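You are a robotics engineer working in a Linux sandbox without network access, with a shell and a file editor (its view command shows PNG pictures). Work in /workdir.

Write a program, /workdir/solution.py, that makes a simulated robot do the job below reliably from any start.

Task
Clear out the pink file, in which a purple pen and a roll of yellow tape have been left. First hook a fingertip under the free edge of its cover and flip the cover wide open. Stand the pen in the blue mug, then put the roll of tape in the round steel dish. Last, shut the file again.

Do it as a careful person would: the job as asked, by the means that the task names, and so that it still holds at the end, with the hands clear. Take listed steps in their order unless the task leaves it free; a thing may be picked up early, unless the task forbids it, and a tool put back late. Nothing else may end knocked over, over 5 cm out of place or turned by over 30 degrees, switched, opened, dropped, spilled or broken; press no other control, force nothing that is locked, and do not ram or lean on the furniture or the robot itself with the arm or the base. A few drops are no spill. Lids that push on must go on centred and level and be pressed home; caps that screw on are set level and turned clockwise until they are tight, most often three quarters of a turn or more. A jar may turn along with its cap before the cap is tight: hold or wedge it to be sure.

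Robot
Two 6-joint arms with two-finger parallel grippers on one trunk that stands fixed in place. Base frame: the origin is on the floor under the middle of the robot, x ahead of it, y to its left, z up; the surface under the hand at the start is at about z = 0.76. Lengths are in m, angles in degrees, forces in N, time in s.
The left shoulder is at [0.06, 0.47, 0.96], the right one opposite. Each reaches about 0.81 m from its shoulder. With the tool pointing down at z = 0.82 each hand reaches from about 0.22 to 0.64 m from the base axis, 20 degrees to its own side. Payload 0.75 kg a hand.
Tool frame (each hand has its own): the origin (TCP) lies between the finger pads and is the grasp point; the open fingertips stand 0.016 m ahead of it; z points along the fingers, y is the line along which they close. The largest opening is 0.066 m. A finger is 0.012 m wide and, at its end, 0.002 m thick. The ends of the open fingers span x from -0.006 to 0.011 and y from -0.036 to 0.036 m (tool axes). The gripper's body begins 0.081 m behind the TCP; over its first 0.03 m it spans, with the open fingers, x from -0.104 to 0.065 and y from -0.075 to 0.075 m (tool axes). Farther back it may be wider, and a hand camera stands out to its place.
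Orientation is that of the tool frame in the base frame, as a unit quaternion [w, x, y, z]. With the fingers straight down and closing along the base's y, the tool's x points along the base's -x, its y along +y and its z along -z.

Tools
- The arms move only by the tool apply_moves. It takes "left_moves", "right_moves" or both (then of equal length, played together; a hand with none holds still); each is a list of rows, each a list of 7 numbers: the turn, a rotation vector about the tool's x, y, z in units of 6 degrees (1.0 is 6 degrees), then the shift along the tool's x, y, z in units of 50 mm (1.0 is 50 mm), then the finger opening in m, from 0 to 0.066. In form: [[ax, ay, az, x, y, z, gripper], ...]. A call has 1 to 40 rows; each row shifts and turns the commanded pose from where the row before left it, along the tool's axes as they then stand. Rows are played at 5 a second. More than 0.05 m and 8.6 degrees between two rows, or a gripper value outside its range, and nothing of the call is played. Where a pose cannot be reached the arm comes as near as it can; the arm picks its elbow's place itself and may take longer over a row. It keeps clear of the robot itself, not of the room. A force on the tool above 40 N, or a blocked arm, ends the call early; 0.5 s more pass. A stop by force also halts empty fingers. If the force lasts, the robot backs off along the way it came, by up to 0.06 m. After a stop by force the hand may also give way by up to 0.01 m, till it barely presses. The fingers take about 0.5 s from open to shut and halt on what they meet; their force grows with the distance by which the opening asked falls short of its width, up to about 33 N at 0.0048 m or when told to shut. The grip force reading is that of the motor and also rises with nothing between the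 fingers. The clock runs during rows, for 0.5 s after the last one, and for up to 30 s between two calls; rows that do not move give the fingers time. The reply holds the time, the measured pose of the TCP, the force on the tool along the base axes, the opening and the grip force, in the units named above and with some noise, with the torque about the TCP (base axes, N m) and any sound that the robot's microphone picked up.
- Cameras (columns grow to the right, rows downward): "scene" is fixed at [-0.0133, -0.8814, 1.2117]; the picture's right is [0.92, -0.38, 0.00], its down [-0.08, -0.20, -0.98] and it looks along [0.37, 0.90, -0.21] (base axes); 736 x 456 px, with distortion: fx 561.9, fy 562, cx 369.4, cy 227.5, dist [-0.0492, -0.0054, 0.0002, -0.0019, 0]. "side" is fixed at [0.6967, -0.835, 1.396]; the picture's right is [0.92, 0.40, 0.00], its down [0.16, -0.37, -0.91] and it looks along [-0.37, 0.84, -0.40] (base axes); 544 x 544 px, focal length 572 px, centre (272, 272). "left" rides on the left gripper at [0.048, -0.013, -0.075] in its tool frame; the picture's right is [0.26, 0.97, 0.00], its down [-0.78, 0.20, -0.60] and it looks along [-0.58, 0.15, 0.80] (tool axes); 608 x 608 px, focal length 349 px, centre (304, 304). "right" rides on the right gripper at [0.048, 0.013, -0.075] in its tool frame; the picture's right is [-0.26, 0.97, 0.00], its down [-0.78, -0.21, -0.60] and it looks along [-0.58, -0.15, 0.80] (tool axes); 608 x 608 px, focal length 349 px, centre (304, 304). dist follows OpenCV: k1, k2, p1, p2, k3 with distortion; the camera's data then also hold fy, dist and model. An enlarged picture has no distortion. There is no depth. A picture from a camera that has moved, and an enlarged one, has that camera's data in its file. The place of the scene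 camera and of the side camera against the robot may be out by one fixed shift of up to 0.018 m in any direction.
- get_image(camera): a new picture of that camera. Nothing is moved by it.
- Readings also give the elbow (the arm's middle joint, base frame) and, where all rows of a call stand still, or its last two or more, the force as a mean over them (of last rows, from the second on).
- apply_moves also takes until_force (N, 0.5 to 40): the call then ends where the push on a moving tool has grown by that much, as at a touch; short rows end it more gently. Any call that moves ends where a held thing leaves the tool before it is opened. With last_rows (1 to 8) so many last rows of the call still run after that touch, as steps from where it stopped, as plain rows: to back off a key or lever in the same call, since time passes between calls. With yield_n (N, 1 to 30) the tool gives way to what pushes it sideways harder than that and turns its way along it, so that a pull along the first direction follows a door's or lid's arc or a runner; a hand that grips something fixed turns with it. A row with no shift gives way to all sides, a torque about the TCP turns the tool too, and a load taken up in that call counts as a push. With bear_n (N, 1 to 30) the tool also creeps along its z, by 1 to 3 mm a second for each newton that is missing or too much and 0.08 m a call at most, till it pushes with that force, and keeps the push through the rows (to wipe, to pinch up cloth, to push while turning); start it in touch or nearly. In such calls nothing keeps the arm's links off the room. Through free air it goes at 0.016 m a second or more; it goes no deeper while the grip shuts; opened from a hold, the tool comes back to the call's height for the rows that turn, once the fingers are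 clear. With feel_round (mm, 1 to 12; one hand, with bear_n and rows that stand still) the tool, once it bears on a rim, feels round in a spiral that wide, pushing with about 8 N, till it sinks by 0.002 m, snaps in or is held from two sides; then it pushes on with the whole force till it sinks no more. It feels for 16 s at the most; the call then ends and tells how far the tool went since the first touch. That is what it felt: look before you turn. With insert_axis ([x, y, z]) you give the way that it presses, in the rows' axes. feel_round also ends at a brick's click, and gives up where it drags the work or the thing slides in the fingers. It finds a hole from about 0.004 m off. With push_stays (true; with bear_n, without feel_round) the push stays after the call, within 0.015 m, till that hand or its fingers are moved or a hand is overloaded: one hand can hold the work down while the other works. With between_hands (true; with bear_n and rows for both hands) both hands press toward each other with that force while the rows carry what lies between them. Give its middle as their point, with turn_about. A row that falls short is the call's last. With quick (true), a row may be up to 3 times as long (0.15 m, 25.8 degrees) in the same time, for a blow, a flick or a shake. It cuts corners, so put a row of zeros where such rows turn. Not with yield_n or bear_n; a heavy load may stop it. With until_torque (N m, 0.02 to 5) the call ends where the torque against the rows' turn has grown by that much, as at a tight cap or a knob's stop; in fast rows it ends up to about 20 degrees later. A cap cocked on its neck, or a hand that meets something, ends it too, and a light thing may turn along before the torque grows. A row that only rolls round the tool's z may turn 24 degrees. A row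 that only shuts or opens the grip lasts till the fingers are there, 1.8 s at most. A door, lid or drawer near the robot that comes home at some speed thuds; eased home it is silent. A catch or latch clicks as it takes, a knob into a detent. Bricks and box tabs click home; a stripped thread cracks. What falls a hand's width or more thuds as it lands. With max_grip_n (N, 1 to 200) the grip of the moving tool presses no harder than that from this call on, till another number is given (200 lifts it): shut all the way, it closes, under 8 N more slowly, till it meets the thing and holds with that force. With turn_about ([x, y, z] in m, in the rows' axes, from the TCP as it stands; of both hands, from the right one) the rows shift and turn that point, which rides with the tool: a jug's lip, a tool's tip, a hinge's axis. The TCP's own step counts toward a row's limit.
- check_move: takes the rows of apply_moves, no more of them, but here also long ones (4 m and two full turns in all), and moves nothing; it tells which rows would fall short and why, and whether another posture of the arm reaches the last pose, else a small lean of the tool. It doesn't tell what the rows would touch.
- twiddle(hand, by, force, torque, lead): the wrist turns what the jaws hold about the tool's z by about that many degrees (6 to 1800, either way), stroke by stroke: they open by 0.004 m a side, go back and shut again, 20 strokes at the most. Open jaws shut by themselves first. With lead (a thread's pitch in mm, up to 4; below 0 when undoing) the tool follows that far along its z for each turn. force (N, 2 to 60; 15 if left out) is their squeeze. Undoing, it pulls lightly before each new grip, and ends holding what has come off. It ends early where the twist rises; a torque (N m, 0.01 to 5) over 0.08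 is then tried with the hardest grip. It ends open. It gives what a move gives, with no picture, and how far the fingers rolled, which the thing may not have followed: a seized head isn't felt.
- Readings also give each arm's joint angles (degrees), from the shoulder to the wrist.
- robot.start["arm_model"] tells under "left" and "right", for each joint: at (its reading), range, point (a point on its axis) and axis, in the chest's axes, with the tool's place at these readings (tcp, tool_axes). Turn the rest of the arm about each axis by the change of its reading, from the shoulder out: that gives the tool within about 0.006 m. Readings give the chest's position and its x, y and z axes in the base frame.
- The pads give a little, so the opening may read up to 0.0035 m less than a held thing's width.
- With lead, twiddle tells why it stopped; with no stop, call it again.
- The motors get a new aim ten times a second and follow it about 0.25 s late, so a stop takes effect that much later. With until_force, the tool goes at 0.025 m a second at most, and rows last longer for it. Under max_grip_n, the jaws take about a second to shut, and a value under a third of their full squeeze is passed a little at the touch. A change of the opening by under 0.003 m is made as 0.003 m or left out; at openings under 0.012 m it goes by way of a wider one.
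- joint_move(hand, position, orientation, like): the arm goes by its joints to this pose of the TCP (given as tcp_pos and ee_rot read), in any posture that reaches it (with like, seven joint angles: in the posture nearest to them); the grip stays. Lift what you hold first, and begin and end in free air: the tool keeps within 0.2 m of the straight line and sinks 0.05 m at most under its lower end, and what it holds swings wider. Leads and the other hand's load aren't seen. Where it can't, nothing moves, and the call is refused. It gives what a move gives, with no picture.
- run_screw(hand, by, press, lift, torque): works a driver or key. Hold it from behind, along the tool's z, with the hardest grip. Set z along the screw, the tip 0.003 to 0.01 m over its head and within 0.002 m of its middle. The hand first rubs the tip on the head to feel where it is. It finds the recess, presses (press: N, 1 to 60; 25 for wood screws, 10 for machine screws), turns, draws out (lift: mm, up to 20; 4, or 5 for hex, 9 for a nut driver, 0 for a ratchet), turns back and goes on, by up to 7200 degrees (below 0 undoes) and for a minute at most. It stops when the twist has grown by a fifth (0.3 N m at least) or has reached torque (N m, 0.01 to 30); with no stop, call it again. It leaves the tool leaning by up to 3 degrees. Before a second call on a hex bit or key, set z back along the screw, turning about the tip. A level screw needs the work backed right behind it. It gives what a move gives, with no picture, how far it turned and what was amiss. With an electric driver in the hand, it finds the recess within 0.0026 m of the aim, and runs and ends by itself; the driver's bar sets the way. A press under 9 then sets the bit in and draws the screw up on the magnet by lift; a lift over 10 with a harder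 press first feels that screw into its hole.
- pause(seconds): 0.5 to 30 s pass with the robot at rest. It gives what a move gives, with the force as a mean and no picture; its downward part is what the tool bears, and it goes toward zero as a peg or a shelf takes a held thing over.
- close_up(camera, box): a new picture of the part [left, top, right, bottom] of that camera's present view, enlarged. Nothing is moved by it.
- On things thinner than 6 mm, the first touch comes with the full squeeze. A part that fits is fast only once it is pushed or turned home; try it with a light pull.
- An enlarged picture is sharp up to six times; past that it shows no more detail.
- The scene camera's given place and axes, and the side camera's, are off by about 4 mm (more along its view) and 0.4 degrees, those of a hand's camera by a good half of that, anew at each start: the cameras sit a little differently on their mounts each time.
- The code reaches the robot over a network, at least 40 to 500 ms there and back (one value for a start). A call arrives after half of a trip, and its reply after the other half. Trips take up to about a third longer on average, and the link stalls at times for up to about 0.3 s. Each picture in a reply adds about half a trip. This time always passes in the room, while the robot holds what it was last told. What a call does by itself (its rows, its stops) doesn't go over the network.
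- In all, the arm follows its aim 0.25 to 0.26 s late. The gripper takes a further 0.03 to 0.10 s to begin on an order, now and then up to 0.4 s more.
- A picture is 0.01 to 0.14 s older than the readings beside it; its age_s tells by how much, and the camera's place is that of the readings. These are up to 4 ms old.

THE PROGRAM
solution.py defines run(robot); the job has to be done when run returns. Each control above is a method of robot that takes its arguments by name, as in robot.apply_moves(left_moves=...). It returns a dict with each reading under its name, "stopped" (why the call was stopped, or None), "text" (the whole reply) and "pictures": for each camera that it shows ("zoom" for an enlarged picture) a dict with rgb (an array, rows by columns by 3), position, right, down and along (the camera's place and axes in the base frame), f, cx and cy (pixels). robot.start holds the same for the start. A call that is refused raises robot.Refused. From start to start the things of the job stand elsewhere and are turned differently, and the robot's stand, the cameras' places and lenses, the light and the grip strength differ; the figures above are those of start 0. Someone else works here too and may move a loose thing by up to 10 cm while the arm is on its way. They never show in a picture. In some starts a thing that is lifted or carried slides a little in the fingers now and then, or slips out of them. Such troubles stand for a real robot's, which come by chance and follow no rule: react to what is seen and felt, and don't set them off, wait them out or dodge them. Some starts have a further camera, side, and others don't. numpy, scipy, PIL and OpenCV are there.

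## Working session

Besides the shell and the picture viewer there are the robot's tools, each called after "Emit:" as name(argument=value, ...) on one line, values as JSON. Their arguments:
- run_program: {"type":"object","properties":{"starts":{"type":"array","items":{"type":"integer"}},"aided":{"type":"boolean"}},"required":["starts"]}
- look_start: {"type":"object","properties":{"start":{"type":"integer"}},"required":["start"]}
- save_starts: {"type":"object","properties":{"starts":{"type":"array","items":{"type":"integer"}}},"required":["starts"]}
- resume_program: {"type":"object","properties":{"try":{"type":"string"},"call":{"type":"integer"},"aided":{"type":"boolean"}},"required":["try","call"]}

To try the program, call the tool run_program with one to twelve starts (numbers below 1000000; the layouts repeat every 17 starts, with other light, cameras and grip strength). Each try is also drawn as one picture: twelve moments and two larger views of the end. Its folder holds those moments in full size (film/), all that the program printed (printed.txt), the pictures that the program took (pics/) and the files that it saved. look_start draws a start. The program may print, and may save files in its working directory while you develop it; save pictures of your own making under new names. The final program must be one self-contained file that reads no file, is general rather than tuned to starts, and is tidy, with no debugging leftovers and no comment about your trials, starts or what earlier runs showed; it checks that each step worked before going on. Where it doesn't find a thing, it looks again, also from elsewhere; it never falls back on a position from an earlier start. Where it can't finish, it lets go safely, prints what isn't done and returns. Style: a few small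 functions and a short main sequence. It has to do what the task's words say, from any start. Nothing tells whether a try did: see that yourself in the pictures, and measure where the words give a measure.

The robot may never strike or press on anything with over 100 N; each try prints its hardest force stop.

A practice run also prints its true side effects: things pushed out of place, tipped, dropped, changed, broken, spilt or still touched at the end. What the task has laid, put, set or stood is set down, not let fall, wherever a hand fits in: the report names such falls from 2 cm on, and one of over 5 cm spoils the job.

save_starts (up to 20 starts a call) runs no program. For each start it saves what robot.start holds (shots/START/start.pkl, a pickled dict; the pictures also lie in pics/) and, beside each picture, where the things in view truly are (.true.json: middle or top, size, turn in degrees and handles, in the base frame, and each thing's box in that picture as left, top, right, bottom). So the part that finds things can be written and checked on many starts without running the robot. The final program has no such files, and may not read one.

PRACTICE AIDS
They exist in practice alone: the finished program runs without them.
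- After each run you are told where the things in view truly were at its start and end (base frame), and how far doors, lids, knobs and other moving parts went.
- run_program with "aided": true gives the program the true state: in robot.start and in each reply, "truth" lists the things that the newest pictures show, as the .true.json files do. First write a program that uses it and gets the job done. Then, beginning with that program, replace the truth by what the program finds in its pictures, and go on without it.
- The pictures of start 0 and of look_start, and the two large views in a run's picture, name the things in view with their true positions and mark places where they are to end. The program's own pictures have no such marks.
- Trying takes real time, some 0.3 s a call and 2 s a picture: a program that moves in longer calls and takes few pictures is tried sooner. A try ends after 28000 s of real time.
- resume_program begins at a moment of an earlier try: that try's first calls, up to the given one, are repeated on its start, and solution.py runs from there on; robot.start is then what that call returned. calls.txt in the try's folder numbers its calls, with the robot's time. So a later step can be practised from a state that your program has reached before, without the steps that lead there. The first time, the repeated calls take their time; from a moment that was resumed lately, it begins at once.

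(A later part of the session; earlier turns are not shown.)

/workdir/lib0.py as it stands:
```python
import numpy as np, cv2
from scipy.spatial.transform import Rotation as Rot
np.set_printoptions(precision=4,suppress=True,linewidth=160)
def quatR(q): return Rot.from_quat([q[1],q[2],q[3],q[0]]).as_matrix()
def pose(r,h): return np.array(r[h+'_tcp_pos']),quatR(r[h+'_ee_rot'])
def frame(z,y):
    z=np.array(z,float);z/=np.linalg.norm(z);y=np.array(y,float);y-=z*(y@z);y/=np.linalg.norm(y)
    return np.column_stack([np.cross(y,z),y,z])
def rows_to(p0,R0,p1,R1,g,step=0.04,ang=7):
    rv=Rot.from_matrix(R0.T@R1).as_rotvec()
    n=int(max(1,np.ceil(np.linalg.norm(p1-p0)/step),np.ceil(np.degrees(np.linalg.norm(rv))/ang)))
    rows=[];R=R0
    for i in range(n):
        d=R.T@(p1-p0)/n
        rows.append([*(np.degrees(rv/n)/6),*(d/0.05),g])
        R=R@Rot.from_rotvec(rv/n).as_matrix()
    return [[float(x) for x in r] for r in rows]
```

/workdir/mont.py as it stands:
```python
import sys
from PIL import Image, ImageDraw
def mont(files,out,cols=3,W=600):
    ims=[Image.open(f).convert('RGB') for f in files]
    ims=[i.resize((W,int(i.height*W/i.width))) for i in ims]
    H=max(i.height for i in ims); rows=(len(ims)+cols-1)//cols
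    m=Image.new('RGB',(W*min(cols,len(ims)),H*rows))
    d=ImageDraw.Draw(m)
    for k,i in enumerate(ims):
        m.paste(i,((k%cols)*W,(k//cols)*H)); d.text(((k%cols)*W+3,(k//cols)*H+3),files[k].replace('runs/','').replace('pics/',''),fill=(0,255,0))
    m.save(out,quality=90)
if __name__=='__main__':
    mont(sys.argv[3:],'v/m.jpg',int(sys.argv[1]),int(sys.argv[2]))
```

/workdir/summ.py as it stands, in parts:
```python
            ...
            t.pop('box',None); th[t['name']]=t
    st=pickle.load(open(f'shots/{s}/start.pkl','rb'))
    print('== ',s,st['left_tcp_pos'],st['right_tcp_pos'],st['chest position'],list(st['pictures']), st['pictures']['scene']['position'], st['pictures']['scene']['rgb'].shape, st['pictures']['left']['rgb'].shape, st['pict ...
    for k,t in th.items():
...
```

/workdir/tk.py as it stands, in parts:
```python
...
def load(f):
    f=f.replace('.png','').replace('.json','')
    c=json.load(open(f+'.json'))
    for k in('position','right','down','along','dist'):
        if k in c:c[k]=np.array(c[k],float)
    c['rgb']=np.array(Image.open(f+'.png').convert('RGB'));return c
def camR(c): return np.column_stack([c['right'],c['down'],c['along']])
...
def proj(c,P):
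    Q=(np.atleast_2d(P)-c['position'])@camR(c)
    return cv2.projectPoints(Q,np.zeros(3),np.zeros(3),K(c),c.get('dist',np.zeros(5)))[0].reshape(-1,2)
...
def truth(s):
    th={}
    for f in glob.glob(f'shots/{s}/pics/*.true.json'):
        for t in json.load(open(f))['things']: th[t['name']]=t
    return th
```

```bash
cd /workdir; ls runs/003_start0/pics; cat > t1.py <<'E'
from tk import *
import re
L=[l for l in open('runs/003_start0/printed.txt')]
fs=sorted(glob.glob('runs/003_start0/pics/*zoom.png'))
out=[]
for k,(l,f) in enumerate(zip(L,fs)):
    a=[float(x) for x in re.findall(r'-?\d+\.\d+',l)]
    p=np.array(a[:3]);R=quatR(a[3:7]);c=load(f)
    ax=R[:,0] if k%2==0 else R[:,1]
    us=np.arange(-0.13,0.11,0.00035);ws=np.arange(-0.17,0.03,0.00035)
    U,W=np.meshgrid(us,ws)
    P=p+U.reshape(-1,1)*ax+W.reshape(-1,1)*R[:,2]
    uv=proj(c,P).astype(np.float32).reshape(*U.shape,2)
    im=cv2.remap(c['rgb'],uv[...,0],uv[...,1],cv2.INTER_LINEAR)
    im=(255*(im/255.)**0.55).astype(np.uint8)
    for u in np.arange(-0.12,0.11,0.02):
        x=int((u+0.13)/0.00035);cv2.line(im,(x,0),(x,600),(255,0,0) if abs(u)<1e-6 else (0,200,0),1);cv2.putText(im,'%d'%round(u*1000),(x+2,12),0,0.4,(255,0,0))
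    for w in np.arange(-0.16,0.03,0.02):
        y=int((w+0.17)/0.00035);cv2.line(im,(0,y),(900,y),(255,0,0) if abs(w)<1e-6 else (0,200,0),1);cv2.putText(im,'%d'%round(w*1000),(2,y-2),0,0.4,(255,0,0))
    out.append(im)
Image.fromarray(np.vstack([np.hstack(out[:2]),np.hstack(out[2:])])).save('v/m.jpg',quality=92)
E
python3 t1.py
```

```text
000_left.json
000_left.png
000_right.json
000_right.png
000_scene.json
000_scene.png
000_side.json
000_side.png
002_zoom.json
002_zoom.png
003_right.json
003_right.png
006_zoom.json
006_zoom.png
007_right.json
007_right.png
009_zoom.json
009_zoom.png
010_right.json
010_right.png
013_zoom.json
013_zoom.png
014_right.json
014_right.png
```

View /workdir/v/m.jpg

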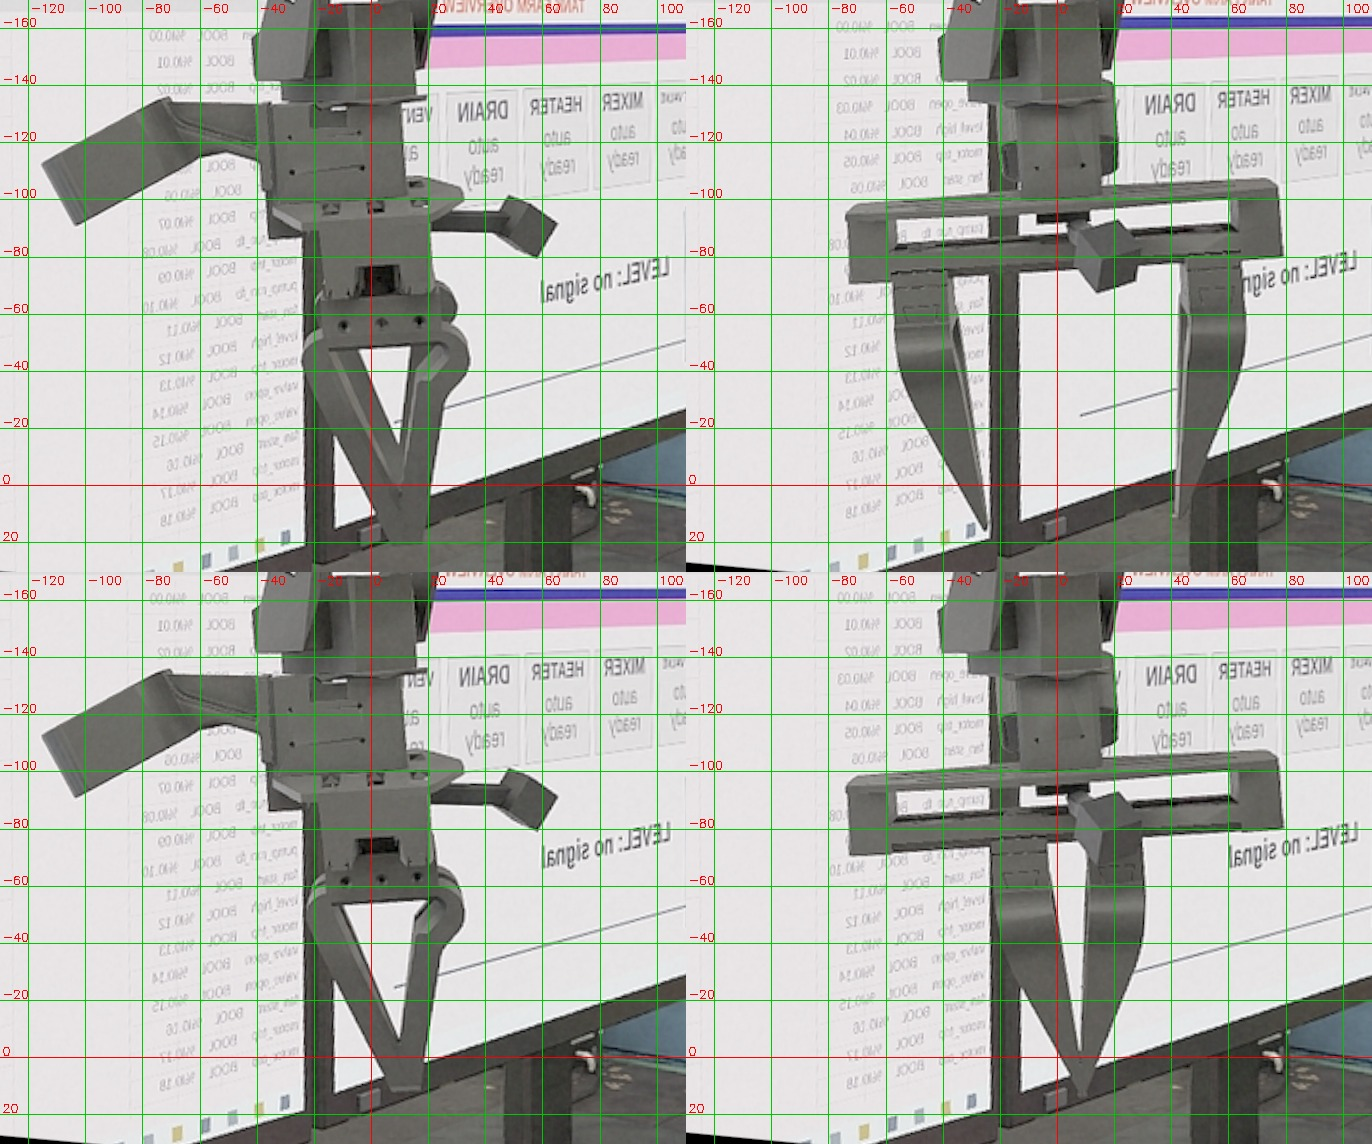

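```bash
cd /workdir; cat > model.py <<'E'
from tk import *
import itertools
AM=pickle.load(open('shots/0/start.pkl','rb'))['arm_model']
CH=np.array([0,0,0.96])
def fk(h,q,AM=AM,pts=False):
    m=AM[h];R=np.eye(3);t=np.zeros(3);P=[];A=[]
    for i in range(7):
        a=np.array(m['axis'][i],float);p=np.array(m['point'][i])+CH
        P.append(R@p+t);A.append(R@a)
        if not a.any():continue
        Ri=Rot.from_rotvec(a/np.linalg.norm(a)*np.radians(q[i]-m['at'][i])).as_matrix()
        t=t+R@(p-Ri@p);R=R@Ri
    T=np.array(m['tool_axes']).T
    out=(R@(np.array(m['tcp'])+CH)+t,R@T)
    return out+(np.array(P),np.array(A)) if pts else out
def ik(h,p,R,q0=None):
    m=AM[h];lim=np.array(m['range']);s=1 if h=='left' else -1
    if q0 is None:
        w=p-R[:,2]*0.2-np.array([0.06,0.47*s,0.96])
        q0=[-s*np.degrees(np.arctan2(w[1],w[0])),10,0,90,0,70,0]
        q0[6]=q0[0]
    q=np.array(q0,float)
    for it in range(80):
        p1,R1,P,A=fk(h,q,pts=True)
        e=np.r_[p-p1,0.2*Rot.from_matrix(R@R1.T).as_rotvec()]
        if np.linalg.norm(e)<2e-4:break
        J=np.vstack([np.cross(A,p1-P).T,0.2*A.T])
        dq=J.T@np.linalg.solve(J@J.T+1e-4*np.eye(6),e)
        dq*=min(1,0.4/np.abs(dq).max())
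        q=np.clip(q+np.degrees(dq),lim[:,0],lim[:,1])
    return q,np.linalg.norm(e)
def box(x,y,z): return np.array(list(itertools.product(x,y,z)),float)
def finger(w,s):
    sec=[(0.016,-0.001,0.011,0.0,0.002),(0.0,-0.007,0.014,0.0016,0.009),(-0.035,-0.021,0.023,0.005,0.024),(-0.05,-0.026,0.027,0.0065,0.026),(-0.08,-0.02,0.02,0.007,0.026)]
    return np.vstack([box([a,b],[s*(w/2+c),s*(w/2+d)],[z]) for z,a,b,c,d in sec])
def body(h):
    s=-1 if h=='left' else 1
    return [box([-0.022,0.022],[-0.075,0.075],[-0.081,-0.1]),box([-0.033,0.033],[-0.075,0.075],[-0.098,-0.103]),
      box([0.04,0.065],[s*0.003,s*0.026],[-0.073,-0.098]),
      np.vstack([box([-0.097],[-0.022,0.022],[-0.092]),box([-0.108],[-0.022,0.022],[-0.113]),box([-0.068],[-0.022,0.022],[-0.137]),box([-0.03],[-0.022,0.022],[-0.137,-0.1])]),
      box([-0.03,0.025],[-0.025,0.025],[-0.1,-0.22])]
def dense(P,n=6):
    from scipy.spatial import ConvexHull
    H=ConvexHull(P,qhull_options='QJ');out=[P]
    E={tuple(sorted((a,b))) for s in H.simplices for a,b in itertools.combinations(s,2)}
    for a,b in E:
        k=int(np.linalg.norm(P[a]-P[b])/0.004)+2
        out.append(P[a]+np.linspace(0,1,k)[:,None]*(P[b]-P[a]))
    return np.vstack(out)
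def ypr(az,tilt,roll):
    """tool z tilted from straight down toward azimuth az; roll about tool z from the default (y along base y)"""
    a=np.radians(az)
    T=Rot.from_rotvec(np.radians(tilt)*np.array([np.sin(a),-np.cos(a),0])).as_matrix()
    return T@np.diag([-1.,1,-1])@Rot.from_euler('z',roll,degrees=True).as_matrix()
E
cat > t2.py <<'E'
from model import *
h='left'
B=np.vstack([dense(b) for b in body(h)])
res=[]
for w in (0.066,0.0):
  F={s:dense(finger(w,s)) for s in(-1,1)}
  for az in range(-110,111,10):
    for tilt in range(10,66,5):
      for roll in range(-180,180,15):
        R=ypr(az,tilt,roll)
        G={s:F[s]@R.T for s in F}
        s=min(G,key=lambda s:G[s][:,2].min())
        a=G[s] if w else np.vstack([G[1],G[-1]])
        z0=0.7645-a[:,2].min()
        # push forward till touching cover corner or stack
        zz=a[:,2]+z0
        m=(zz>0.776)&(zz<0.781)
        if not m.any():continue
        x0=0.257-a[m,0].max()
        x0=min(x0,0.269-a[zz<0.776,0].max())
        t=np.array([x0,0,z0])
        depth=(a[zz<0.776,0]+x0).max()-0.257
        if depth<0.003:continue
        allp=np.vstack([B@R.T,G[1],G[-1]])+t
        def d_plat(P):
            dx=P[:,0]-0.18;dz=P[:,2]-0.83
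            return np.where((dx>0)&(dz>0),np.hypot(dx,dz),np.maximum(dx,dz)).min()
        cp=d_plat(allp-[depth+0.003,0,0])
        o=np.vstack([B@R.T]+([G[-s]] if w else []))+t
        o=o[o[:,0]>0.25]
        cc=((o[:,2]-0.78-(o[:,0]-0.257)*0.259)*0.968).min() if len(o) else 0.1
        if cp>0.006 and cc>0.004: res.append((depth,cp,cc,w,az,tilt,roll,s))
res.sort(reverse=True)
pickle.dump(res,open('v/hook.pkl','wb'))
for thr in (0.008,0.012,0.016):
  print(thr)
  for r in [r for r in res if r[1]>thr and r[2]>0.008 and r[4]<=0][:14]: print(np.round(np.array(r[:3])*1000,1),r[3:])
E
time python3 t2.py
```

```text
0.008
0.012
0.016
real	0m1.995s
user	0m1.412s
sys	0m0.159s
```

```bash
cd /workdir; python3 -c "
from model import *
print(ypr(0,25,90))
import pickle
res=pickle.load(open('v/hook.pkl','rb')); print(len(res))
for r in res[:40]: print(np.round(np.array(r[:3])*1000,1),r[3:])
"; sed -i 's/if cp>0.006 and cc>0.004:/if cp>0.0 and cc>0.0:/' t2.py; python3 t2.py;  python3 -c "
from model import *
import pickle
res=pickle.load(open('v/hook.pkl','rb')); print(len(res))
for r in res[:40]: print(np.round(np.array(r[:3])*1000,1),r[3:])
"
```

```text
[[-0.      0.9063  0.4226]
 [ 1.      0.      0.    ]
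 [-0.      0.4226 -0.9063]]
0
0.008
0.012
0.016
10
[4.2 1.2 3.6] (0.066, 60, 35, -120, 1)
[4.2 1.2 3.6] (0.066, -60, 35, 120, -1)
[4.  2.8 1.9] (0.066, 50, 30, -120, 1)
[4.  2.8 1.9] (0.066, -50, 30, 120, -1)
[3.3 1.8 1. ] (0.066, 20, 25, -135, 1)
[3.3 1.8 1. ] (0.066, -20, 25, 135, -1)
[3.2 4.8 1.8] (0.066, 40, 25, -135, 1)
[3.2 4.8 1.8] (0.066, -40, 25, 135, -1)
[3.  2.8 3.3] (0.066, 70, 40, -120, 1)
[3.  2.8 3.3] (0.066, -70, 40, 120, -1)
```

```bash
cd /workdir; cat > trk.py <<'E'
from model import *
from scipy.optimize import least_squares
def pink(rgb):
    a=cv2.GaussianBlur(rgb,(0,0),1).astype(np.float32)
    r,g,b=a[...,0],a[...,1],a[...,2]
    return ((r+b)/2-g>0.09*g+4)&(r>g*1.06)&(b>g*0.93)&(g>0.45*np.maximum(r,b))&(g>45)
def finger_mask(c,p,R,w,grow=14):
    m=np.zeros(c['rgb'].shape[:2],np.uint8)
    for s in(-1,1):
        P=dense(finger(w,s))@R.T+p
        P=P[(P-c['position'])@c['along']>0.008]
        cv2.fillConvexPoly(m,cv2.convexHull(np.clip(proj(c,P),-3000,3000).astype(np.int32)),1)
    return cv2.dilate(m,np.ones((2*grow+1,)*2,np.uint8))>0
def moved(c,p,x):
    E=Rot.from_rotvec(x[:3]).as_matrix();d=dict(c)
    d['position']=p+x[3:]+E@(c['position']-p)
    for k in('right','down','along'):d[k]=E@c[k]
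    return d
def cover(y0):
    return np.array([[0.2567,y0+.16,0.7787],[0.2567,y0-.16,0.7787],[0.484,y0-.16,0.8372],[0.484,y0+.16,0.8372]])
def fit(c,p,R,w,C,dbg=None,prior=(0.1,0.02)):
    fm=finger_mask(c,p,R,w)
    m=pink(c['rgb'])
    n,lab,st,_=cv2.connectedComponentsWithStats(m.astype(np.uint8))
    guess=np.zeros(m.shape,np.uint8);cv2.fillConvexPoly(guess,proj(c,C).astype(np.int32),1)
    keep=[i for i in range(1,n) if st[i,4]>300 and guess[lab==i].mean()>0.4]
    m=np.isin(lab,keep)
    pts=np.vstack([k.reshape(-1,2) for k in cv2.findContours(m.astype(np.uint8),cv2.RETR_EXTERNAL,cv2.CHAIN_APPROX_NONE)[0]])
    H,W=m.shape
    pts=pts[(pts.min(1)>2)&(pts[:,0]<W-3)&(pts[:,1]<H-3)];pts=pts[~fm[pts[:,1],pts[:,0]]][::2]
    def normals(d):
        Q=(C-d['position'])@camR(d);N=np.cross(Q,np.roll(Q,-1,0));return N/np.linalg.norm(N[:,:2],axis=1)[:,None]
    def hom(u): return np.c_[(u-[c['cx'],c['cy']])/c['f'],np.ones(len(u))]
    x=np.zeros(6);pr=np.repeat(prior,3)
    for sc in (20,8,3):
        x=least_squares(lambda x:np.r_[np.abs(hom(pts)@normals(moved(c,p,x)).T).min(1)*c['f'],x/pr*sc],x,loss='cauchy',f_scale=sc,x_scale=pr).x
    img=cv2.GaussianBlur(c['rgb'].astype(np.float32),(0,0),0.8)
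    for reach in (12,5):
        d=moved(c,p,x);U=[];I=[]
        mid=proj(d,C.mean(0))[0]
        for i in range(4):
            a,b=C[i],C[(i+1)%4];P=a+np.linspace(0.02,0.98,80)[:,None]*(b-a)
            u=proj(d,P);nn=normals(d)[i,:2]
            if nn@(u[40]-mid)<0:nn=-nn
            t=np.arange(-reach,reach+.1,0.5)
            S=(u[:,None]+t[None,:,None]*nn).astype(np.float32)
            ok=(S.min((1,2))>1)&(S[...,0].max(1)<W-2)&(S[...,1].max(1)<H-2)
            V=cv2.remap(img,S[...,0],S[...,1],cv2.INTER_LINEAR)
            for k in np.where(ok)[0]:
                si=S[k].astype(int)
                if fm[si[:,1],si[:,0]].any() or not m[si[0,1],si[0,0]]:continue
                v=V[k].sum(1);g=(v[:-2]-v[2:])/v[:4].mean()
                j=np.where((g[1:-1]>0.05)&(g[1:-1]>=g[:-2])&(g[1:-1]>g[2:]))[0]
                if not len(j):continue
                j=j[0]+1;off=0.5*(g[j-1]-g[j+1])/(g[j-1]-2*g[j]+g[j+1])
                U.append(u[k]+nn*(t[j+1]+0.5*off));I.append(i)
        U=np.array(U);I=np.array(I)
        f=lambda x:np.r_[(hom(U+0.5)*normals(moved(c,p,x))[I]).sum(1)*c['f'],x/pr]
        s=least_squares(f,x,loss='cauchy',f_scale=0.7,x_scale=pr);x=s.x
    cov=np.linalg.inv(s.jac.T@s.jac)
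    if dbg is not None:
        im=c['rgb'].copy();im[fm]=im[fm]//2+np.array([0,40,0],np.uint8)
        cv2.polylines(im,[proj(moved(c,p,x),C).astype(np.int32)],True,(0,255,0));cv2.polylines(im,[proj(c,C).astype(np.int32)],True,(255,0,0))
        for u in U:cv2.circle(im,tuple(u.astype(int)),1,(255,255,0))
        Image.fromarray(im).save(dbg)
    return x,np.bincount(I,minlength=4),np.median(np.abs(s.fun[:-6])),np.sqrt(np.diag(cov))
if __name__=='__main__':
    for s in range(17):
        st=pickle.load(open(f'shots/{s}/start.pkl','rb'));y0=truth(s)['file cover']['centre'][1]
        h='left' if y0>0 else 'right'
        p,R=pose(st,h)
        x,n,res,sd=fit(st['pictures'][h],p,R,0.066,cover(y0),f'v/d{s}.png')
        print(s,h,np.degrees(x[:3]).round(2),(x[3:]*1000).round(1),n,res.round(2),np.degrees(sd[:3]).round(2),(sd[3:]*1000).round(1))
E
python3 trk.py; python3 mont.py 3 500 v/d0.png v/d2.png v/d7.png v/d9.png v/d12.png v/d11.png
```

```text
0 left [ 1.13 -2.9  -0.31] [ 3.9 -7.5 -5.1] [64 54 42 80] 0.1 [0.26 0.29 0.08] [1.9 1.9 0.8]
1 left [-0.04  1.39  2.42] [-3.3 -3.7  0.2] [34  0 11 80] 0.29 [1.38 2.84 0.34] [19.1  8.8  4.5]
2 right [-1.52 -0.47 -0.69] [3.8 4.5 0.9] [74 80 43 60] 0.12 [0.29 0.32 0.08] [2.2 2.2 0.8]
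3 right [-0.86  0.86  0.9 ] [1.6 1.1 3.8] [80 80 45 51] 0.1 [0.26 0.32 0.08] [2.1 2.  0.9]
4 left [ 0.04 -1.7  -3.18] [-0.6 -4.4  0.4] [42 45 28 80] 0.09 [0.16 0.37 0.1 ] [2.5 1.2 0.9]
5 right [-3.56 -0.17  4.35] [ 3.1  0.2 -1.5] [60 80 23  0] 0.12 [0.81 2.53 0.15] [16.7  4.8  4.5]
6 left [-1.    0.48  2.86] [-4.9 -5.3  4.7] [80 56 47 80] 0.12 [0.29 0.3  0.08] [2.  2.1 0.7]
7 left [ 3.37 -1.69  1.3 ] [ 1.2 -2.7  2.2] [37 53 33 80] 0.12 [0.22 0.3  0.1 ] [2.  1.6 0.7]
8 left [ 0.09 -2.63  1.17] [ 5.2 -6.7 -2.7] [18 29 26 80] 0.11 [0.24 0.63 0.11] [4.2 1.6 1.1]
9 left [ 2.01  0.44 -1.11] [-1.9  2.1  3.8] [77 54 30 80] 0.13 [0.2  0.3  0.07] [2.  1.5 1. ]
10 left [ 3.13 -0.16 -0.45] [0.4 6.2 0.8] [36  0 20 80] 0.12 [1.16 2.32 0.26] [16.7  8.1  2.9]
11 right [4.34 2.68 1.19] [-6.   5.4  4.6] [77 80 37 59] 0.11 [0.17 0.29 0.07] [2.  1.2 0.8]
12 left [2.35 0.48 0.2 ] [-0.9 -0.5 -1.4] [17  0  9 80] 0.25 [1.86 2.64 0.49] [17.7 11.8  3.3]
13 left [-0.73  2.35 -0.06] [-3.5  1.2  2.9] [80 45 47 80] 0.11 [0.27 0.36 0.09] [2.3 2.  0.9]
14 left [ 2.11 -0.46 -1.06] [ 3.7 -0.3  2. ] [37  0 22 80] 0.14 [1.02 2.51 0.21] [16.8  6.5  3.5]
15 left [-1.4  -0.95  6.24] [ 0.4 -4.3 -0.5] [34  7 21 80] 0.11 [0.45 1.64 0.22] [10.9  2.6  3.1]
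16 left [1.57 0.8  1.3 ] [ 4.9  5.8 -0.9] [50 53 33 80] 0.1 [0.21 0.29 0.1 ] [1.9 1.5 0.7]
```

View /workdir/v/m.jpg

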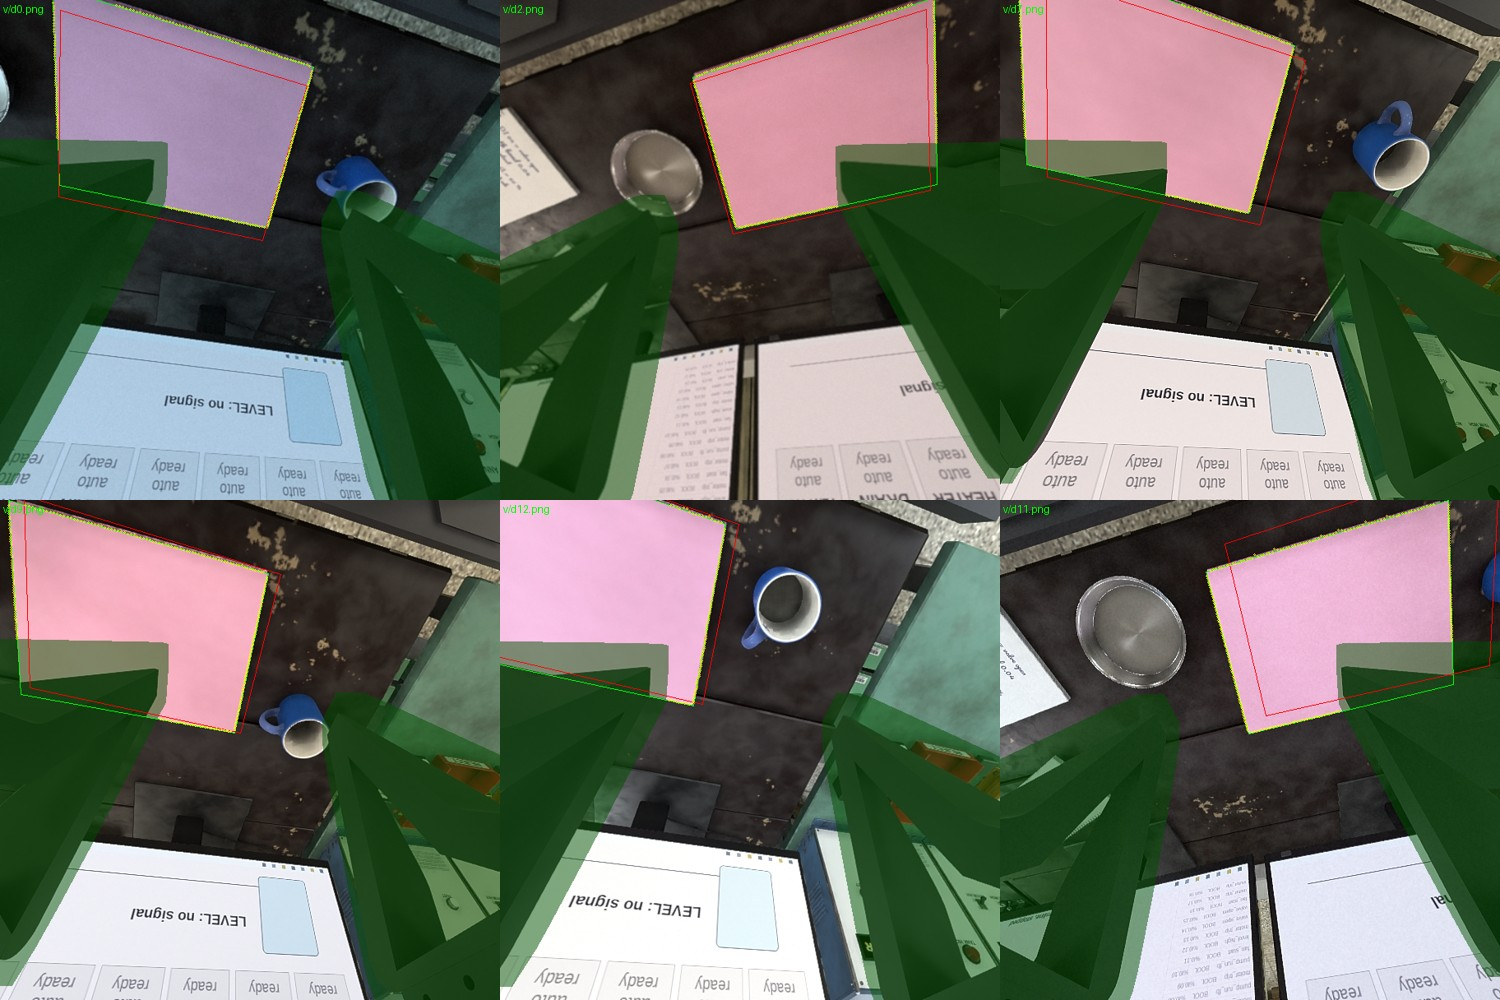

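```bash
cd /workdir; cat lib0.py > solution.py; sed -n '/^def ypr/,$p' model.py >> solution.py; cat >> solution.py <<'E'
import pickle
def run(robot):
    r=robot.start
    y0=[t for t in r['truth'] if t['name']=='file cover'][0]['centre'][1]
    log=[]
    rng=np.random.default_rng(1)
    for h in ('right','left'):
        s=1 if h=='right' else -1
        p,R=pose(r,h)
        def go(p1,R1,g=0.066):
            nonlocal p,R
            rows=rows_to(p,R,np.array(p1),R1,g)
            ck=robot.check_move(**{h+'_moves':rows})
            if 'short' in ck['text'] and 'no row' not in ck['text']:
                print(ck['text']); return None
            r=robot.apply_moves(**{h+'_moves':rows})
            p,R=np.array(p1),R1
            return r
        if h=='right':
            l,L=pose(r,'left'); robot.apply_moves(left_moves=rows_to(l,L,np.array([0.3,0.55,1.15]),ypr(0,0,0),0.066))
        else:
            p,R=np.array([0.3,0.55,1.15]),ypr(0,0,0)
        for k in range(16):
            az=s*rng.uniform(20,85);tilt=rng.uniform(10,45);roll=rng.choice([0,0,-45*s,-90*s,90*s]) if k>3 else 0
            R1=ypr(az,tilt,roll)
            d=R1@np.array([-0.15,0,1]);d/=np.linalg.norm(d)
            P=np.array([0.37,y0,0.8])-d*rng.uniform(0.2,0.3)
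            P[0]=max(P[0],0.27);P[2]=max(P[2],0.96)
            r1=go(P,R1)
            if r1 is None: continue
            r1=robot.get_image(camera=h)
            if k==0: print(r1.keys())
            r2=robot.pause(seconds=0.5)
            r1=robot.get_image(camera=h)
            log.append(dict(h=h,cmd=(p,R),r={k:v for k,v in r2.items() if k not in('pictures','truth')},c=r1['pictures'][h],y0=y0))
        go([0.3,-0.55*s,1.15],ypr(0,0,0))
    pickle.dump((robot.start['arm_model'],log),open('log.pkl','wb'))
E
```

```text
(no output)
```

Emit:
run_program(starts=[0,11], aided=true)

```text
start 0: the program ran to its end; ended at 117 s after 157 calls; force stops 0; side effects: none; picture: runs/004_start0/film.png
truly, at the start (base frame, m): file cover middle [0.371, 0.15, 0.807], turned to -14.5 degrees (shut -15.0, open 170.0); mug blue top [0.394, 0.441, 0.767], turned -90.0 degrees; insulating tape middle [0.435, 0.055, 0.785], turned -90.0 degrees; parts dish top [0.372, -0.147, 0.774], turned -147.0 degrees; spiral notebook middle [0.31, -0.41, 0.765], turned 6.0 degrees; lever arch file middle [0.37, 0.15, 0.797], turned -180.0 degrees; mug middle [0.394, 0.423, 0.807], turned -90.0 degrees
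truly, at the end (base frame, m): file cover middle [0.371, 0.15, 0.807], turned to -14.5 degrees (shut -15.0, open 170.0); mug blue top [0.394, 0.441, 0.767], turned -90.0 degrees; insulating tape middle [0.435, 0.055, 0.785], turned -90.0 degrees; parts dish top [0.372, -0.147, 0.774], turned -147.0 degrees; mug middle [0.394, 0.423, 0.807], turned -90.0 degrees; spiral notebook middle [0.31, -0.41, 0.765], turned 6.0 degrees
truly, parts that move: file cover turns from -15 (shut) to 170 (open) degrees: -14.5 at the start, -14.5 to -14.5 on the way, -14.5 at the end; left monitor power button slides from 0 (shut) to 2 (open) mm: -0 at the start, -0 to -0 on the way, -0 at the end
dict_keys(['stopped', 'text', 'taken', 'truth', 'pictures'])
right hand would fall short: row 8, 9, 10, 11, 12, 13 (row 8: the arm is stretched; short by 0.005 m and 5.0 degrees; no clear posture reaches the last pose from here; it does with the tool turned by [30.0, 0.0, 5.0] degrees about the base axes)
right hand would fall short: row 1, 2, 3, 5, 6, 7, 9, 10, 11, 12, 14, 16, 18, 20 (row 1: the arm is stretched; short by 0.003 m and 3.0 degrees; no clear posture reaches the last pose from here)
dict_keys(['stopped', 'text', 'taken', 'truth', 'pictures'])

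start 11: the program ran to its end; ended at 143 s after 149 calls; force stops 0; side effects: none; picture: runs/004_start11/film.png
truly, at the start (base frame, m): file cover middle [0.371, -0.15, 0.807], turned to -14.5 degrees (shut -15.0, open 170.0); insulating tape middle [0.435, -0.245, 0.785], turned -90.0 degrees; parts dish top [0.308, -0.435, 0.774], turned 59.0 degrees; steel parts dish middle [0.308, -0.435, 0.781], turned 59.0 degrees; lever arch file middle [0.37, -0.15, 0.797], turned 180.0 degrees; standby battery middle [0.53, 0.39, 0.788], turned -87.0 degrees
truly, at the end (base frame, m): file cover middle [0.371, -0.15, 0.807], turned to -14.5 degrees (shut -15.0, open 170.0); insulating tape middle [0.435, -0.245, 0.785], turned -90.0 degrees; parts dish top [0.308, -0.435, 0.774], turned 59.0 degrees; steel parts dish middle [0.308, -0.435, 0.781], turned 59.0 degrees; spiral notebook middle [0.31, -0.71, 0.765], turned 6.0 degrees
truly, parts that move: file cover turns from -15 (shut) to 170 (open) degrees: -14.5 at the start, -14.5 to -14.5 on the way, -14.5 at the end; left monitor power button slides from 0 (shut) to 2 (open) mm: -0 at the start, -0 to -0 on the way, -0 at the end
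dict_keys(['stopped', 'text', 'taken', 'truth', 'pictures'])
left hand would fall short: row 15, 16, 17 (row 15: the arm is stretched; short by 0.006 m and 0.0 degrees; no clear posture reaches the last pose from here)
left hand would fall short: row 4, 5 (row 4: the arm is stretched; short by 0.011 m and 2.0 degrees; no clear posture reaches the last pose from here)
left hand would fall short: row 1 (row 1: the arm is stretched; short by 0.018 m and 4.0 degrees; no clear posture reaches the last pose from here; it does with the tool turned by [-20.0, -22.0, -4.0] degrees about the base axes)
left hand would fall short: row 2 (row 2: the arm is stretched; short by 0.033 m and 3.0 degrees; no clear posture reaches the last pose from here; it does with the tool turned by [-21.0, -21.0, 3.0] degrees about the base axes)
```

```bash
cd /workdir; cat > t3.py <<'E'
from trk import *
import sys
for d in sys.argv[1:]:
  am,log=pickle.load(open(d+'/log.pkl','rb'));out=[]
  for k,L in enumerate(log):
    h=L['h'];p,R=pose(L['r'],h)
    try:x,n,res,sd=fit(L['c'],p,R,0.066,cover(L['y0']),f'v/d{k}.png')
    except Exception as e: print(k,'fail');continue
    if sd[3:].max()>0.004:continue
    q=L['r'][h+'_joint angles']
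    out.append((h,q,p,R,x,sd))
    print(k,h[0],np.round(np.array(q)[[0,1,3,4,5,6]]).astype(int),'base',np.degrees(x[:3]).round(1),(x[3:]*1000).round(1),'tool',np.degrees(R.T@x[:3]).round(1),(R.T@x[3:]*1000).round(1),res.round(2),(sd[3:].max()*1000).round(1),'lag',((p-L['cmd'][0])*1000).round(0))
  pickle.dump((am,out),open(d+'/fit.pkl','wb'))
E
python3 t3.py runs/004_start0 runs/004_start11
```

```text
0 r [ 72  18  98 -31  27  95] base [-2.   1.9 -2.2] [  5.2 -13.   -1.5] tool [3.  0.7 1.8] [ -5.7 -12.3  -3.7] 0.11 0.9 lag [ 1. -3. -8.]
1 r [62 38 44  6 79 62] base [-1.1  3.1  0.8] [-0.2 -8.5  5.1] tool [1.1 3.2 0.2] [-0.2 -6.3 -7.7] 0.13 1.0 lag [-1. -1. -6.]
2 r [64 30 60  4 68 62] base [-1.2  3.1  0.4] [ 0.  -8.9  4.1] tool [1.2 3.1 0.6] [-0.6 -6.9 -7. ] 0.12 0.8 lag [  2.  -0. -26.]
3 r [ 79  38  56 -33  68  86] base [-2.1  2.7 -1.4] [  2.3 -11.6  -2.7] tool [2.7 2.6 0.5] [ -1. -12.   1.] 0.09 1.2 lag [ 1. -2. -5.]
4 r [ 75  25  82 -29  46  90] base [-2.2  2.3 -1.8] [  2.7 -11.9  -1. ] tool [3.  1.8 1.3] [ -2.9 -11.7  -2.3] 0.12 0.8 lag [ -0.   0. -22.]
5 r [ 76  48  33 -18  83  75] base [-1.1  4.1  0.9] [  9.2 -14.7  -0.2] tool [ 0.9  4.3 -0.5] [ -9.  -14.9   0.9] 0.24 1.0 lag [ 1.  1. -5.]
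6 r [ 76  29  75 -29  53  88] base [-2.2  2.5 -1.6] [  2.2 -11.5  -1.3] tool [2.9 2.  1.1] [ -2.2 -11.5  -1.5] 0.11 0.7 lag [  1.   2. -25.]
7 r [ 52  10 104  37  35  27] base [0.1 2.9 0.3] [ 0.4 -7.2  6.4] tool [-0.   2.4  1.7] [-1.  -1.2 -9.6] 0.14 0.7 lag [ -0.   0. -16.]
8 r [ 64  29  51  -4  82 -26] base [-2.6  2.7 -0.4] [-3.2  2.2  2.7] tool [-2.5  2.7  0.5] [-2.9  2.6 -2.6] 0.16 1.3 lag [ 1. -1. -4.]
9 r [ 59  26  81   8  45 -36] base [-0.9  3.  -0.3] [  1.4 -13.    1.3] tool [-2.5  1.   1.5] [11.1 -2.1 -6.7] 0.12 0.6 lag [  2.  -0. -21.]
10 r [ 68  43  42  -7  71 158] base [-1.4  3.1  0.2] [ 4.3 -9.7  2.5] tool [ 3.1 -1.4  0.5] [-8.5  5.2 -4.5] 0.11 1.7 lag [ 3. -2. -5.]
11 r [ 69  18  97 -11  28  77] base [-0.7  2.7 -1. ] [ 11.  -15.1  -4.5] tool [1.2 1.8 2. ] [-10.5 -16.1  -1. ] 0.18 0.9 lag [  0.   2. -19.]
12 r [60 20 77  7 56 13] base [-1.1  3.   0. ] [ -1.1 -10.3   3.6] tool [-1.1  2.8  1.1] [ 5.6 -5.2 -7.9] 0.11 0.8 lag [-1. -1. -4.]
13 r [64 48 20  1 98 19] base [-1.4  2.9  1.2] [ -0.9 -10.6   4.5] tool [-1.3  3.2 -0.7] [ 6.8 -6.3 -6.9] 0.13 1.2 lag [ 2.  0. -4.]
14 l [56 -8 99 -5 78 57] base [ 0.9 -3.1 -1.2] [ 4.4 -8.3 -3. ] tool [-0.6 -3.   1.7] [-3.7 -7.9  4.7] 0.11 1.6 lag [-2.  2. -0.]
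15 l [ 12 -23 138  46  54 -13] base [ 2.9 -2.  -1.2] [-0.3 -3.2 -7.7] tool [-2.6 -0.6  2.7] [1.7 2.4 7.8] 0.13 0.7 lag [ 1. -2. -1.]
16 l [53 -4 96 -3 77 53] base [ 1.  -3.1 -1.3] [ 4.1 -7.9 -3.6] tool [-0.8 -2.9  1.7] [-3.4 -7.5  5. ] 0.11 1.5 lag [-0. -2.  1.]
17 l [ 25 -26 143  41  40  -2] base [ 1.8 -2.  -2. ] [ 9.  -2.6 -7.1] tool [-1.1 -0.3  3.1] [-6.8  2.8  9.2] 0.25 0.7 lag [-2. -5. -3.]
18 l [ 61 -22 118 -17  55 157] base [ 0.6 -3.  -1.8] [ 0.9 -6.5 -0.8] tool [2.3 0.5 2.7] [5.8 0.1 3. ] 0.11 1.6 lag [-2.  2.  0.]
19 l [ 62 -15 109 -16  64 157] base [ 0.5 -2.9 -1.7] [ 1.7 -6.2 -1.2] tool [2.5 0.3 2.4] [ 5.7 -0.7  3.1] 0.11 2.4 lag [-1.  3.  1.]
20 l [ 51 -22 121  -3  51 142] base [ 0.9 -3.  -1.7] [ 1.6 -4.1 -2.7] tool [ 2.1 -0.   2.9] [ 2.7 -0.3  4.4] 0.13 2.1 lag [ 0. -1. -1.]
21 l [  6 -26 132  41  68  -8] base [ 3.  -1.9 -0.8] [-0.2 -2.4 -8. ] tool [-2.8 -0.8  2.1] [1.2 3.1 7.7] 0.13 0.9 lag [-2. -0.  2.]
22 l [ 34  -9 114  11  59 -60] base [ 1.5 -2.9 -1.6] [-0.1 -6.6 -4.6] tool [-2.3  1.2  2.6] [-5.  -1.   6.3] 0.1 2.1 lag [-1.  1.  0.]
23 l [ 33  -5  96   8  79 -58] base [ 1.5 -2.9 -1. ] [ 0.1 -6.1 -5.4] tool [-2.6  1.5  1.7] [-4.8 -0.3  6.5] 0.09 2.5 lag [-2. -1. -1.]
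24 l [ 50 -21 119  -9  61 -37] base [ 0.9 -3.1 -1.7] [ 0.9 -9.2 -1.2] tool [-2.7  0.2  2.5] [-8.8  0.1  3.2] 0.09 2.6 lag [ 3. -1. -3.]
25 l [ 58 -12 123 -14  48  66] base [ 0.6 -2.9 -2.3] [ 2.5 -9.4 -0.8] tool [ 0.4 -2.3  2.9] [-1.6 -8.9  3.7] 0.09 1.6 lag [ 2. -1.  6.]
26 l [ 47 -23 124  -5  56 -41] base [ 1.  -3.1 -1.8] [ 1.  -8.4 -1.5] tool [-2.5  0.2  2.7] [-7.7  0.1  3.7] 0.1 2.7 lag [-0. -2. -7.]
27 l [ 47 -30 137  -2  38  48] base [ 1.2 -3.1 -1.8] [ 2.6 -8.7  0.2] tool [-0.1 -2.   3.2] [-1.6 -7.8  4.4] 0.09 1.7 lag [ 2. -1. -0.]
28 l [ 38 -36 144  12  33  31] base [ 1.6 -3.1 -1.5] [ 2.2 -7.5  0.1] tool [-0.5 -1.9  3.3] [-1.2 -6.4  4.5] 0.09 1.8 lag [ 0. -1. -0.]
29 l [ 43 -22 133  -1  40 -46] base [ 1.1 -3.  -2.2] [-0.1 -8.7 -1.3] tool [-2.   0.   3.3] [-7.7 -1.2  3.9] 0.09 2.4 lag [1. 1. 1.]
0 r [ 37 -30 149  29  23  14] base [ 4.3  2.5 -1.8] [10.  -7.2  4.9] tool [-2.8  0.6  4.4] [-12.   -4.6  -3.5] 0.12 0.8 lag [1. 0. 0.]
1 r [ 34 -11 112  17  66  28] base [ 4.6  2.  -1.4] [-3.2  3.2  9.3] tool [-4.5  1.3  2.3] [ 2.7  6.3 -7.7] 0.12 1.0 lag [-5. -0.  0.]
2 r [ 33 -17 118  18  62  27] base [ 4.6  1.9 -1.4] [-2.8  3.4  9.4] tool [-4.4  1.1  2.5] [ 1.9  6.8 -7.6] 0.1 0.9 lag [-1. -0. -3.]
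3 r [ 66 -17 130 -36  44  88] base [ 2.   3.9 -2.1] [-8.3 -4.8 -3.1] tool [-0.2  3.2  3.7] [ 8.2 -4.8 -3.3] 0.1 0.9 lag [ 1. -0.  5.]
4 r [ 51 -27 141 -12  30  59] base [ 3.9  3.9 -1. ] [ 5.2 -7.3  1.1] tool [-2.6  2.7  4.2] [-5.8 -6.8 -1.4] 0.15 0.8 lag [-0.  1. -2.]
5 r [ 60 -13 122 -16  51  68] base [ 3.6  5.4 -0.8] [ 3.3 -6.4  1.7] tool [-2.8  5.   3.1] [-4.  -6.  -1.6] 0.32 1.3 lag [-2. -3. -0.]
6 r [ 55 -25 138 -19  34  68] base [ 3.8  4.3 -0.9] [ 4.1 -8.3 -0.1] tool [-2.5  3.3  4. ] [-4.3 -8.1 -0.9] 0.17 0.8 lag [-1. -0. -2.]
7 r [  0 -18 134  48  68 -20] base [ 4.6 -1.1 -2.9] [ 6.1 -0.9 14. ] tool [-4.4 -2.9  1.7] [ -7.1   8.8 -10.4] 0.11 0.7 lag [-3. -0. -1.]
8 r [ 33 -18 112   8  70 -59] base [ 4.3  2.1 -0.7] [-4.4  1.4  5. ] tool [-1.8 -4.   2. ] [-2.8  3.5 -5.1] 0.1 1.2 lag [ 0. -2. -9.]
9 r [ 48 -10 105   1  71  48] base [ 3.9  3.4 -0.8] [-7.   2.9  5.3] tool [-3.7  3.1  1.9] [ 6.2  4.  -5.6] 0.12 1.1 lag [-2. -3. -0.]
10 r [ 22 -13 129  32  46 -87] base [ 3.9  0.8 -2.8] [ 2.  -3.9  8.5] tool [ 0.8 -3.3  3.5] [-0.7 -3.7 -8.8] 0.07 1.3 lag [0. 1. 5.]
11 r [ 45 -11 119   6  46 131] base [ 4.1  2.4 -2. ] [ 0.1 -1.4  6.2] tool [1.3 3.3 3.7] [ 0.9  1.7 -6. ] 0.12 1.1 lag [-1. -4. -0.]
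12 r [ 30 -29 146  37  34   4] base [ 4.7  2.  -2. ] [10.2 -4.5  6.6] tool [-3.7  0.1  4. ] [-12.1  -0.9  -4.6] 0.22 0.8 lag [-0.  1. -1.]
13 r [ 23 -19 125  25  59 -32] base [ 4.4  1.1 -1.9] [-1.5  1.8 10.2] tool [-2.9 -2.9  2.7] [-4.1  4.6 -8.4] 0.1 0.9 lag [-3.  0. -0.]
14 r [ 37 -12 107   8  72 -10] base [ 4.2  2.5 -0.9] [-6.1  3.1  7.2] tool [-4.4 -1.3  1.9] [ 0.5  7.3 -6.7] 0.12 1.0 lag [-3. -2. -1.]
15 r [ 41  -2  91   9  77 130] base [ 4.6  2.3 -0.4] [-1.7  1.4  7.2] tool [2.  4.5 1.4] [ 3.3 -1.1 -6.7] 0.11 2.2 lag [-2. -2. -1.]
16 l [ 59  12 101  21  31  44] base [ 2.7 -2.8 -4.2] [ 4.1 -1.8 -8.8] tool [-1.8  0.5  5.4] [-2.5  4.2  8.6] 0.19 0.7 lag [ 2.  6. -7.]
17 l [65 15 98  0 29 65] base [ 2.6 -2.9 -4.1] [ 7.8 -1.7 -6.1] tool [-1.2  0.1  5.5] [-5.8  2.7  7.8] 0.21 0.8 lag [ 2.  7. -8.]
18 l [ 77  41  35 -22  81 165] base [ 3.  -3.7 -0.2] [5.6 2.5 1.5] tool [ 3.2 -2.3  2.6] [-2.4 -5.8  0.6] 0.11 1.8 lag [ 2.  0. -7.]
19 l [ 73  34  53 -14  69 165] base [ 3.  -3.8 -1.3] [ 6.   2.9 -1.2] tool [ 3.  -2.2  3.4] [-3.5 -5.4  2.1] 0.11 1.9 lag [  1.  -3. -26.]
20 l [57  9 98 21 40 45] base [ 3.3 -3.2 -3.4] [ 0.  -2.3 -7. ] tool [-2.8 -0.4  5. ] [0.9 2.3 6.9] 0.12 0.8 lag [  1.  -2. -16.]
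21 l [ 62  38  47   0  76 -28] base [ 3.6 -3.  -1.7] [ 0.1 -1.4 -4.1] tool [-2.4  3.2  3. ] [-0.2 -0.6  4.3] 0.11 2.5 lag [ 2.  4. -6.]
22 l [ 72  35  50 -16  80 -17] base [ 3.3 -3.4 -1.2] [ 0.7 -3.2 -1.2] tool [-3.1  2.6  2.7] [-2.9  0.2  1.9] 0.11 0.9 lag [  3.   0. -26.]
23 l [ 75  46  39 -17  78  76] base [ 2.8 -3.6 -1.3] [ 5.7 -1.5  1.1] tool [-2.  -3.2  2.8] [-5.7 -1.5  1.3] 0.1 1.3 lag [ 4.  3. -7.]
24 l [ 72  31  60 -15  72 -16] base [ 3.3 -3.4 -1.6] [ 0.9 -3.3 -1.1] tool [-2.9  2.5  3.3] [-2.9  0.4  2. ] 0.1 1.1 lag [  1.  -2. -24.]
25 l [ 74  23  81 -23  49  84] base [ 2.9 -3.8 -2.4] [ 5.1 -3.6  1.3] tool [-1.3 -2.4  4.6] [-4.9 -3.4  2.4] 0.09 1.5 lag [  2.  -0. -23.]
26 l [ 73  16  94 -27  38  89] base [ 2.9 -3.9 -2.7] [ 4.  -4.7  1.1] tool [-1.1 -1.9  5.1] [-3.5 -4.2  3. ] 0.1 1.7 lag [  2.  -0. -20.]
27 l [ 70  26  74 -17  56 -13] base [ 3.3 -3.5 -2.4] [ 0.4 -1.7 -1.4] tool [-2.3  1.9  4.4] [-1.1 -0.2  1.9] 0.12 2.9 lag [ 2.  3. -6.]
```

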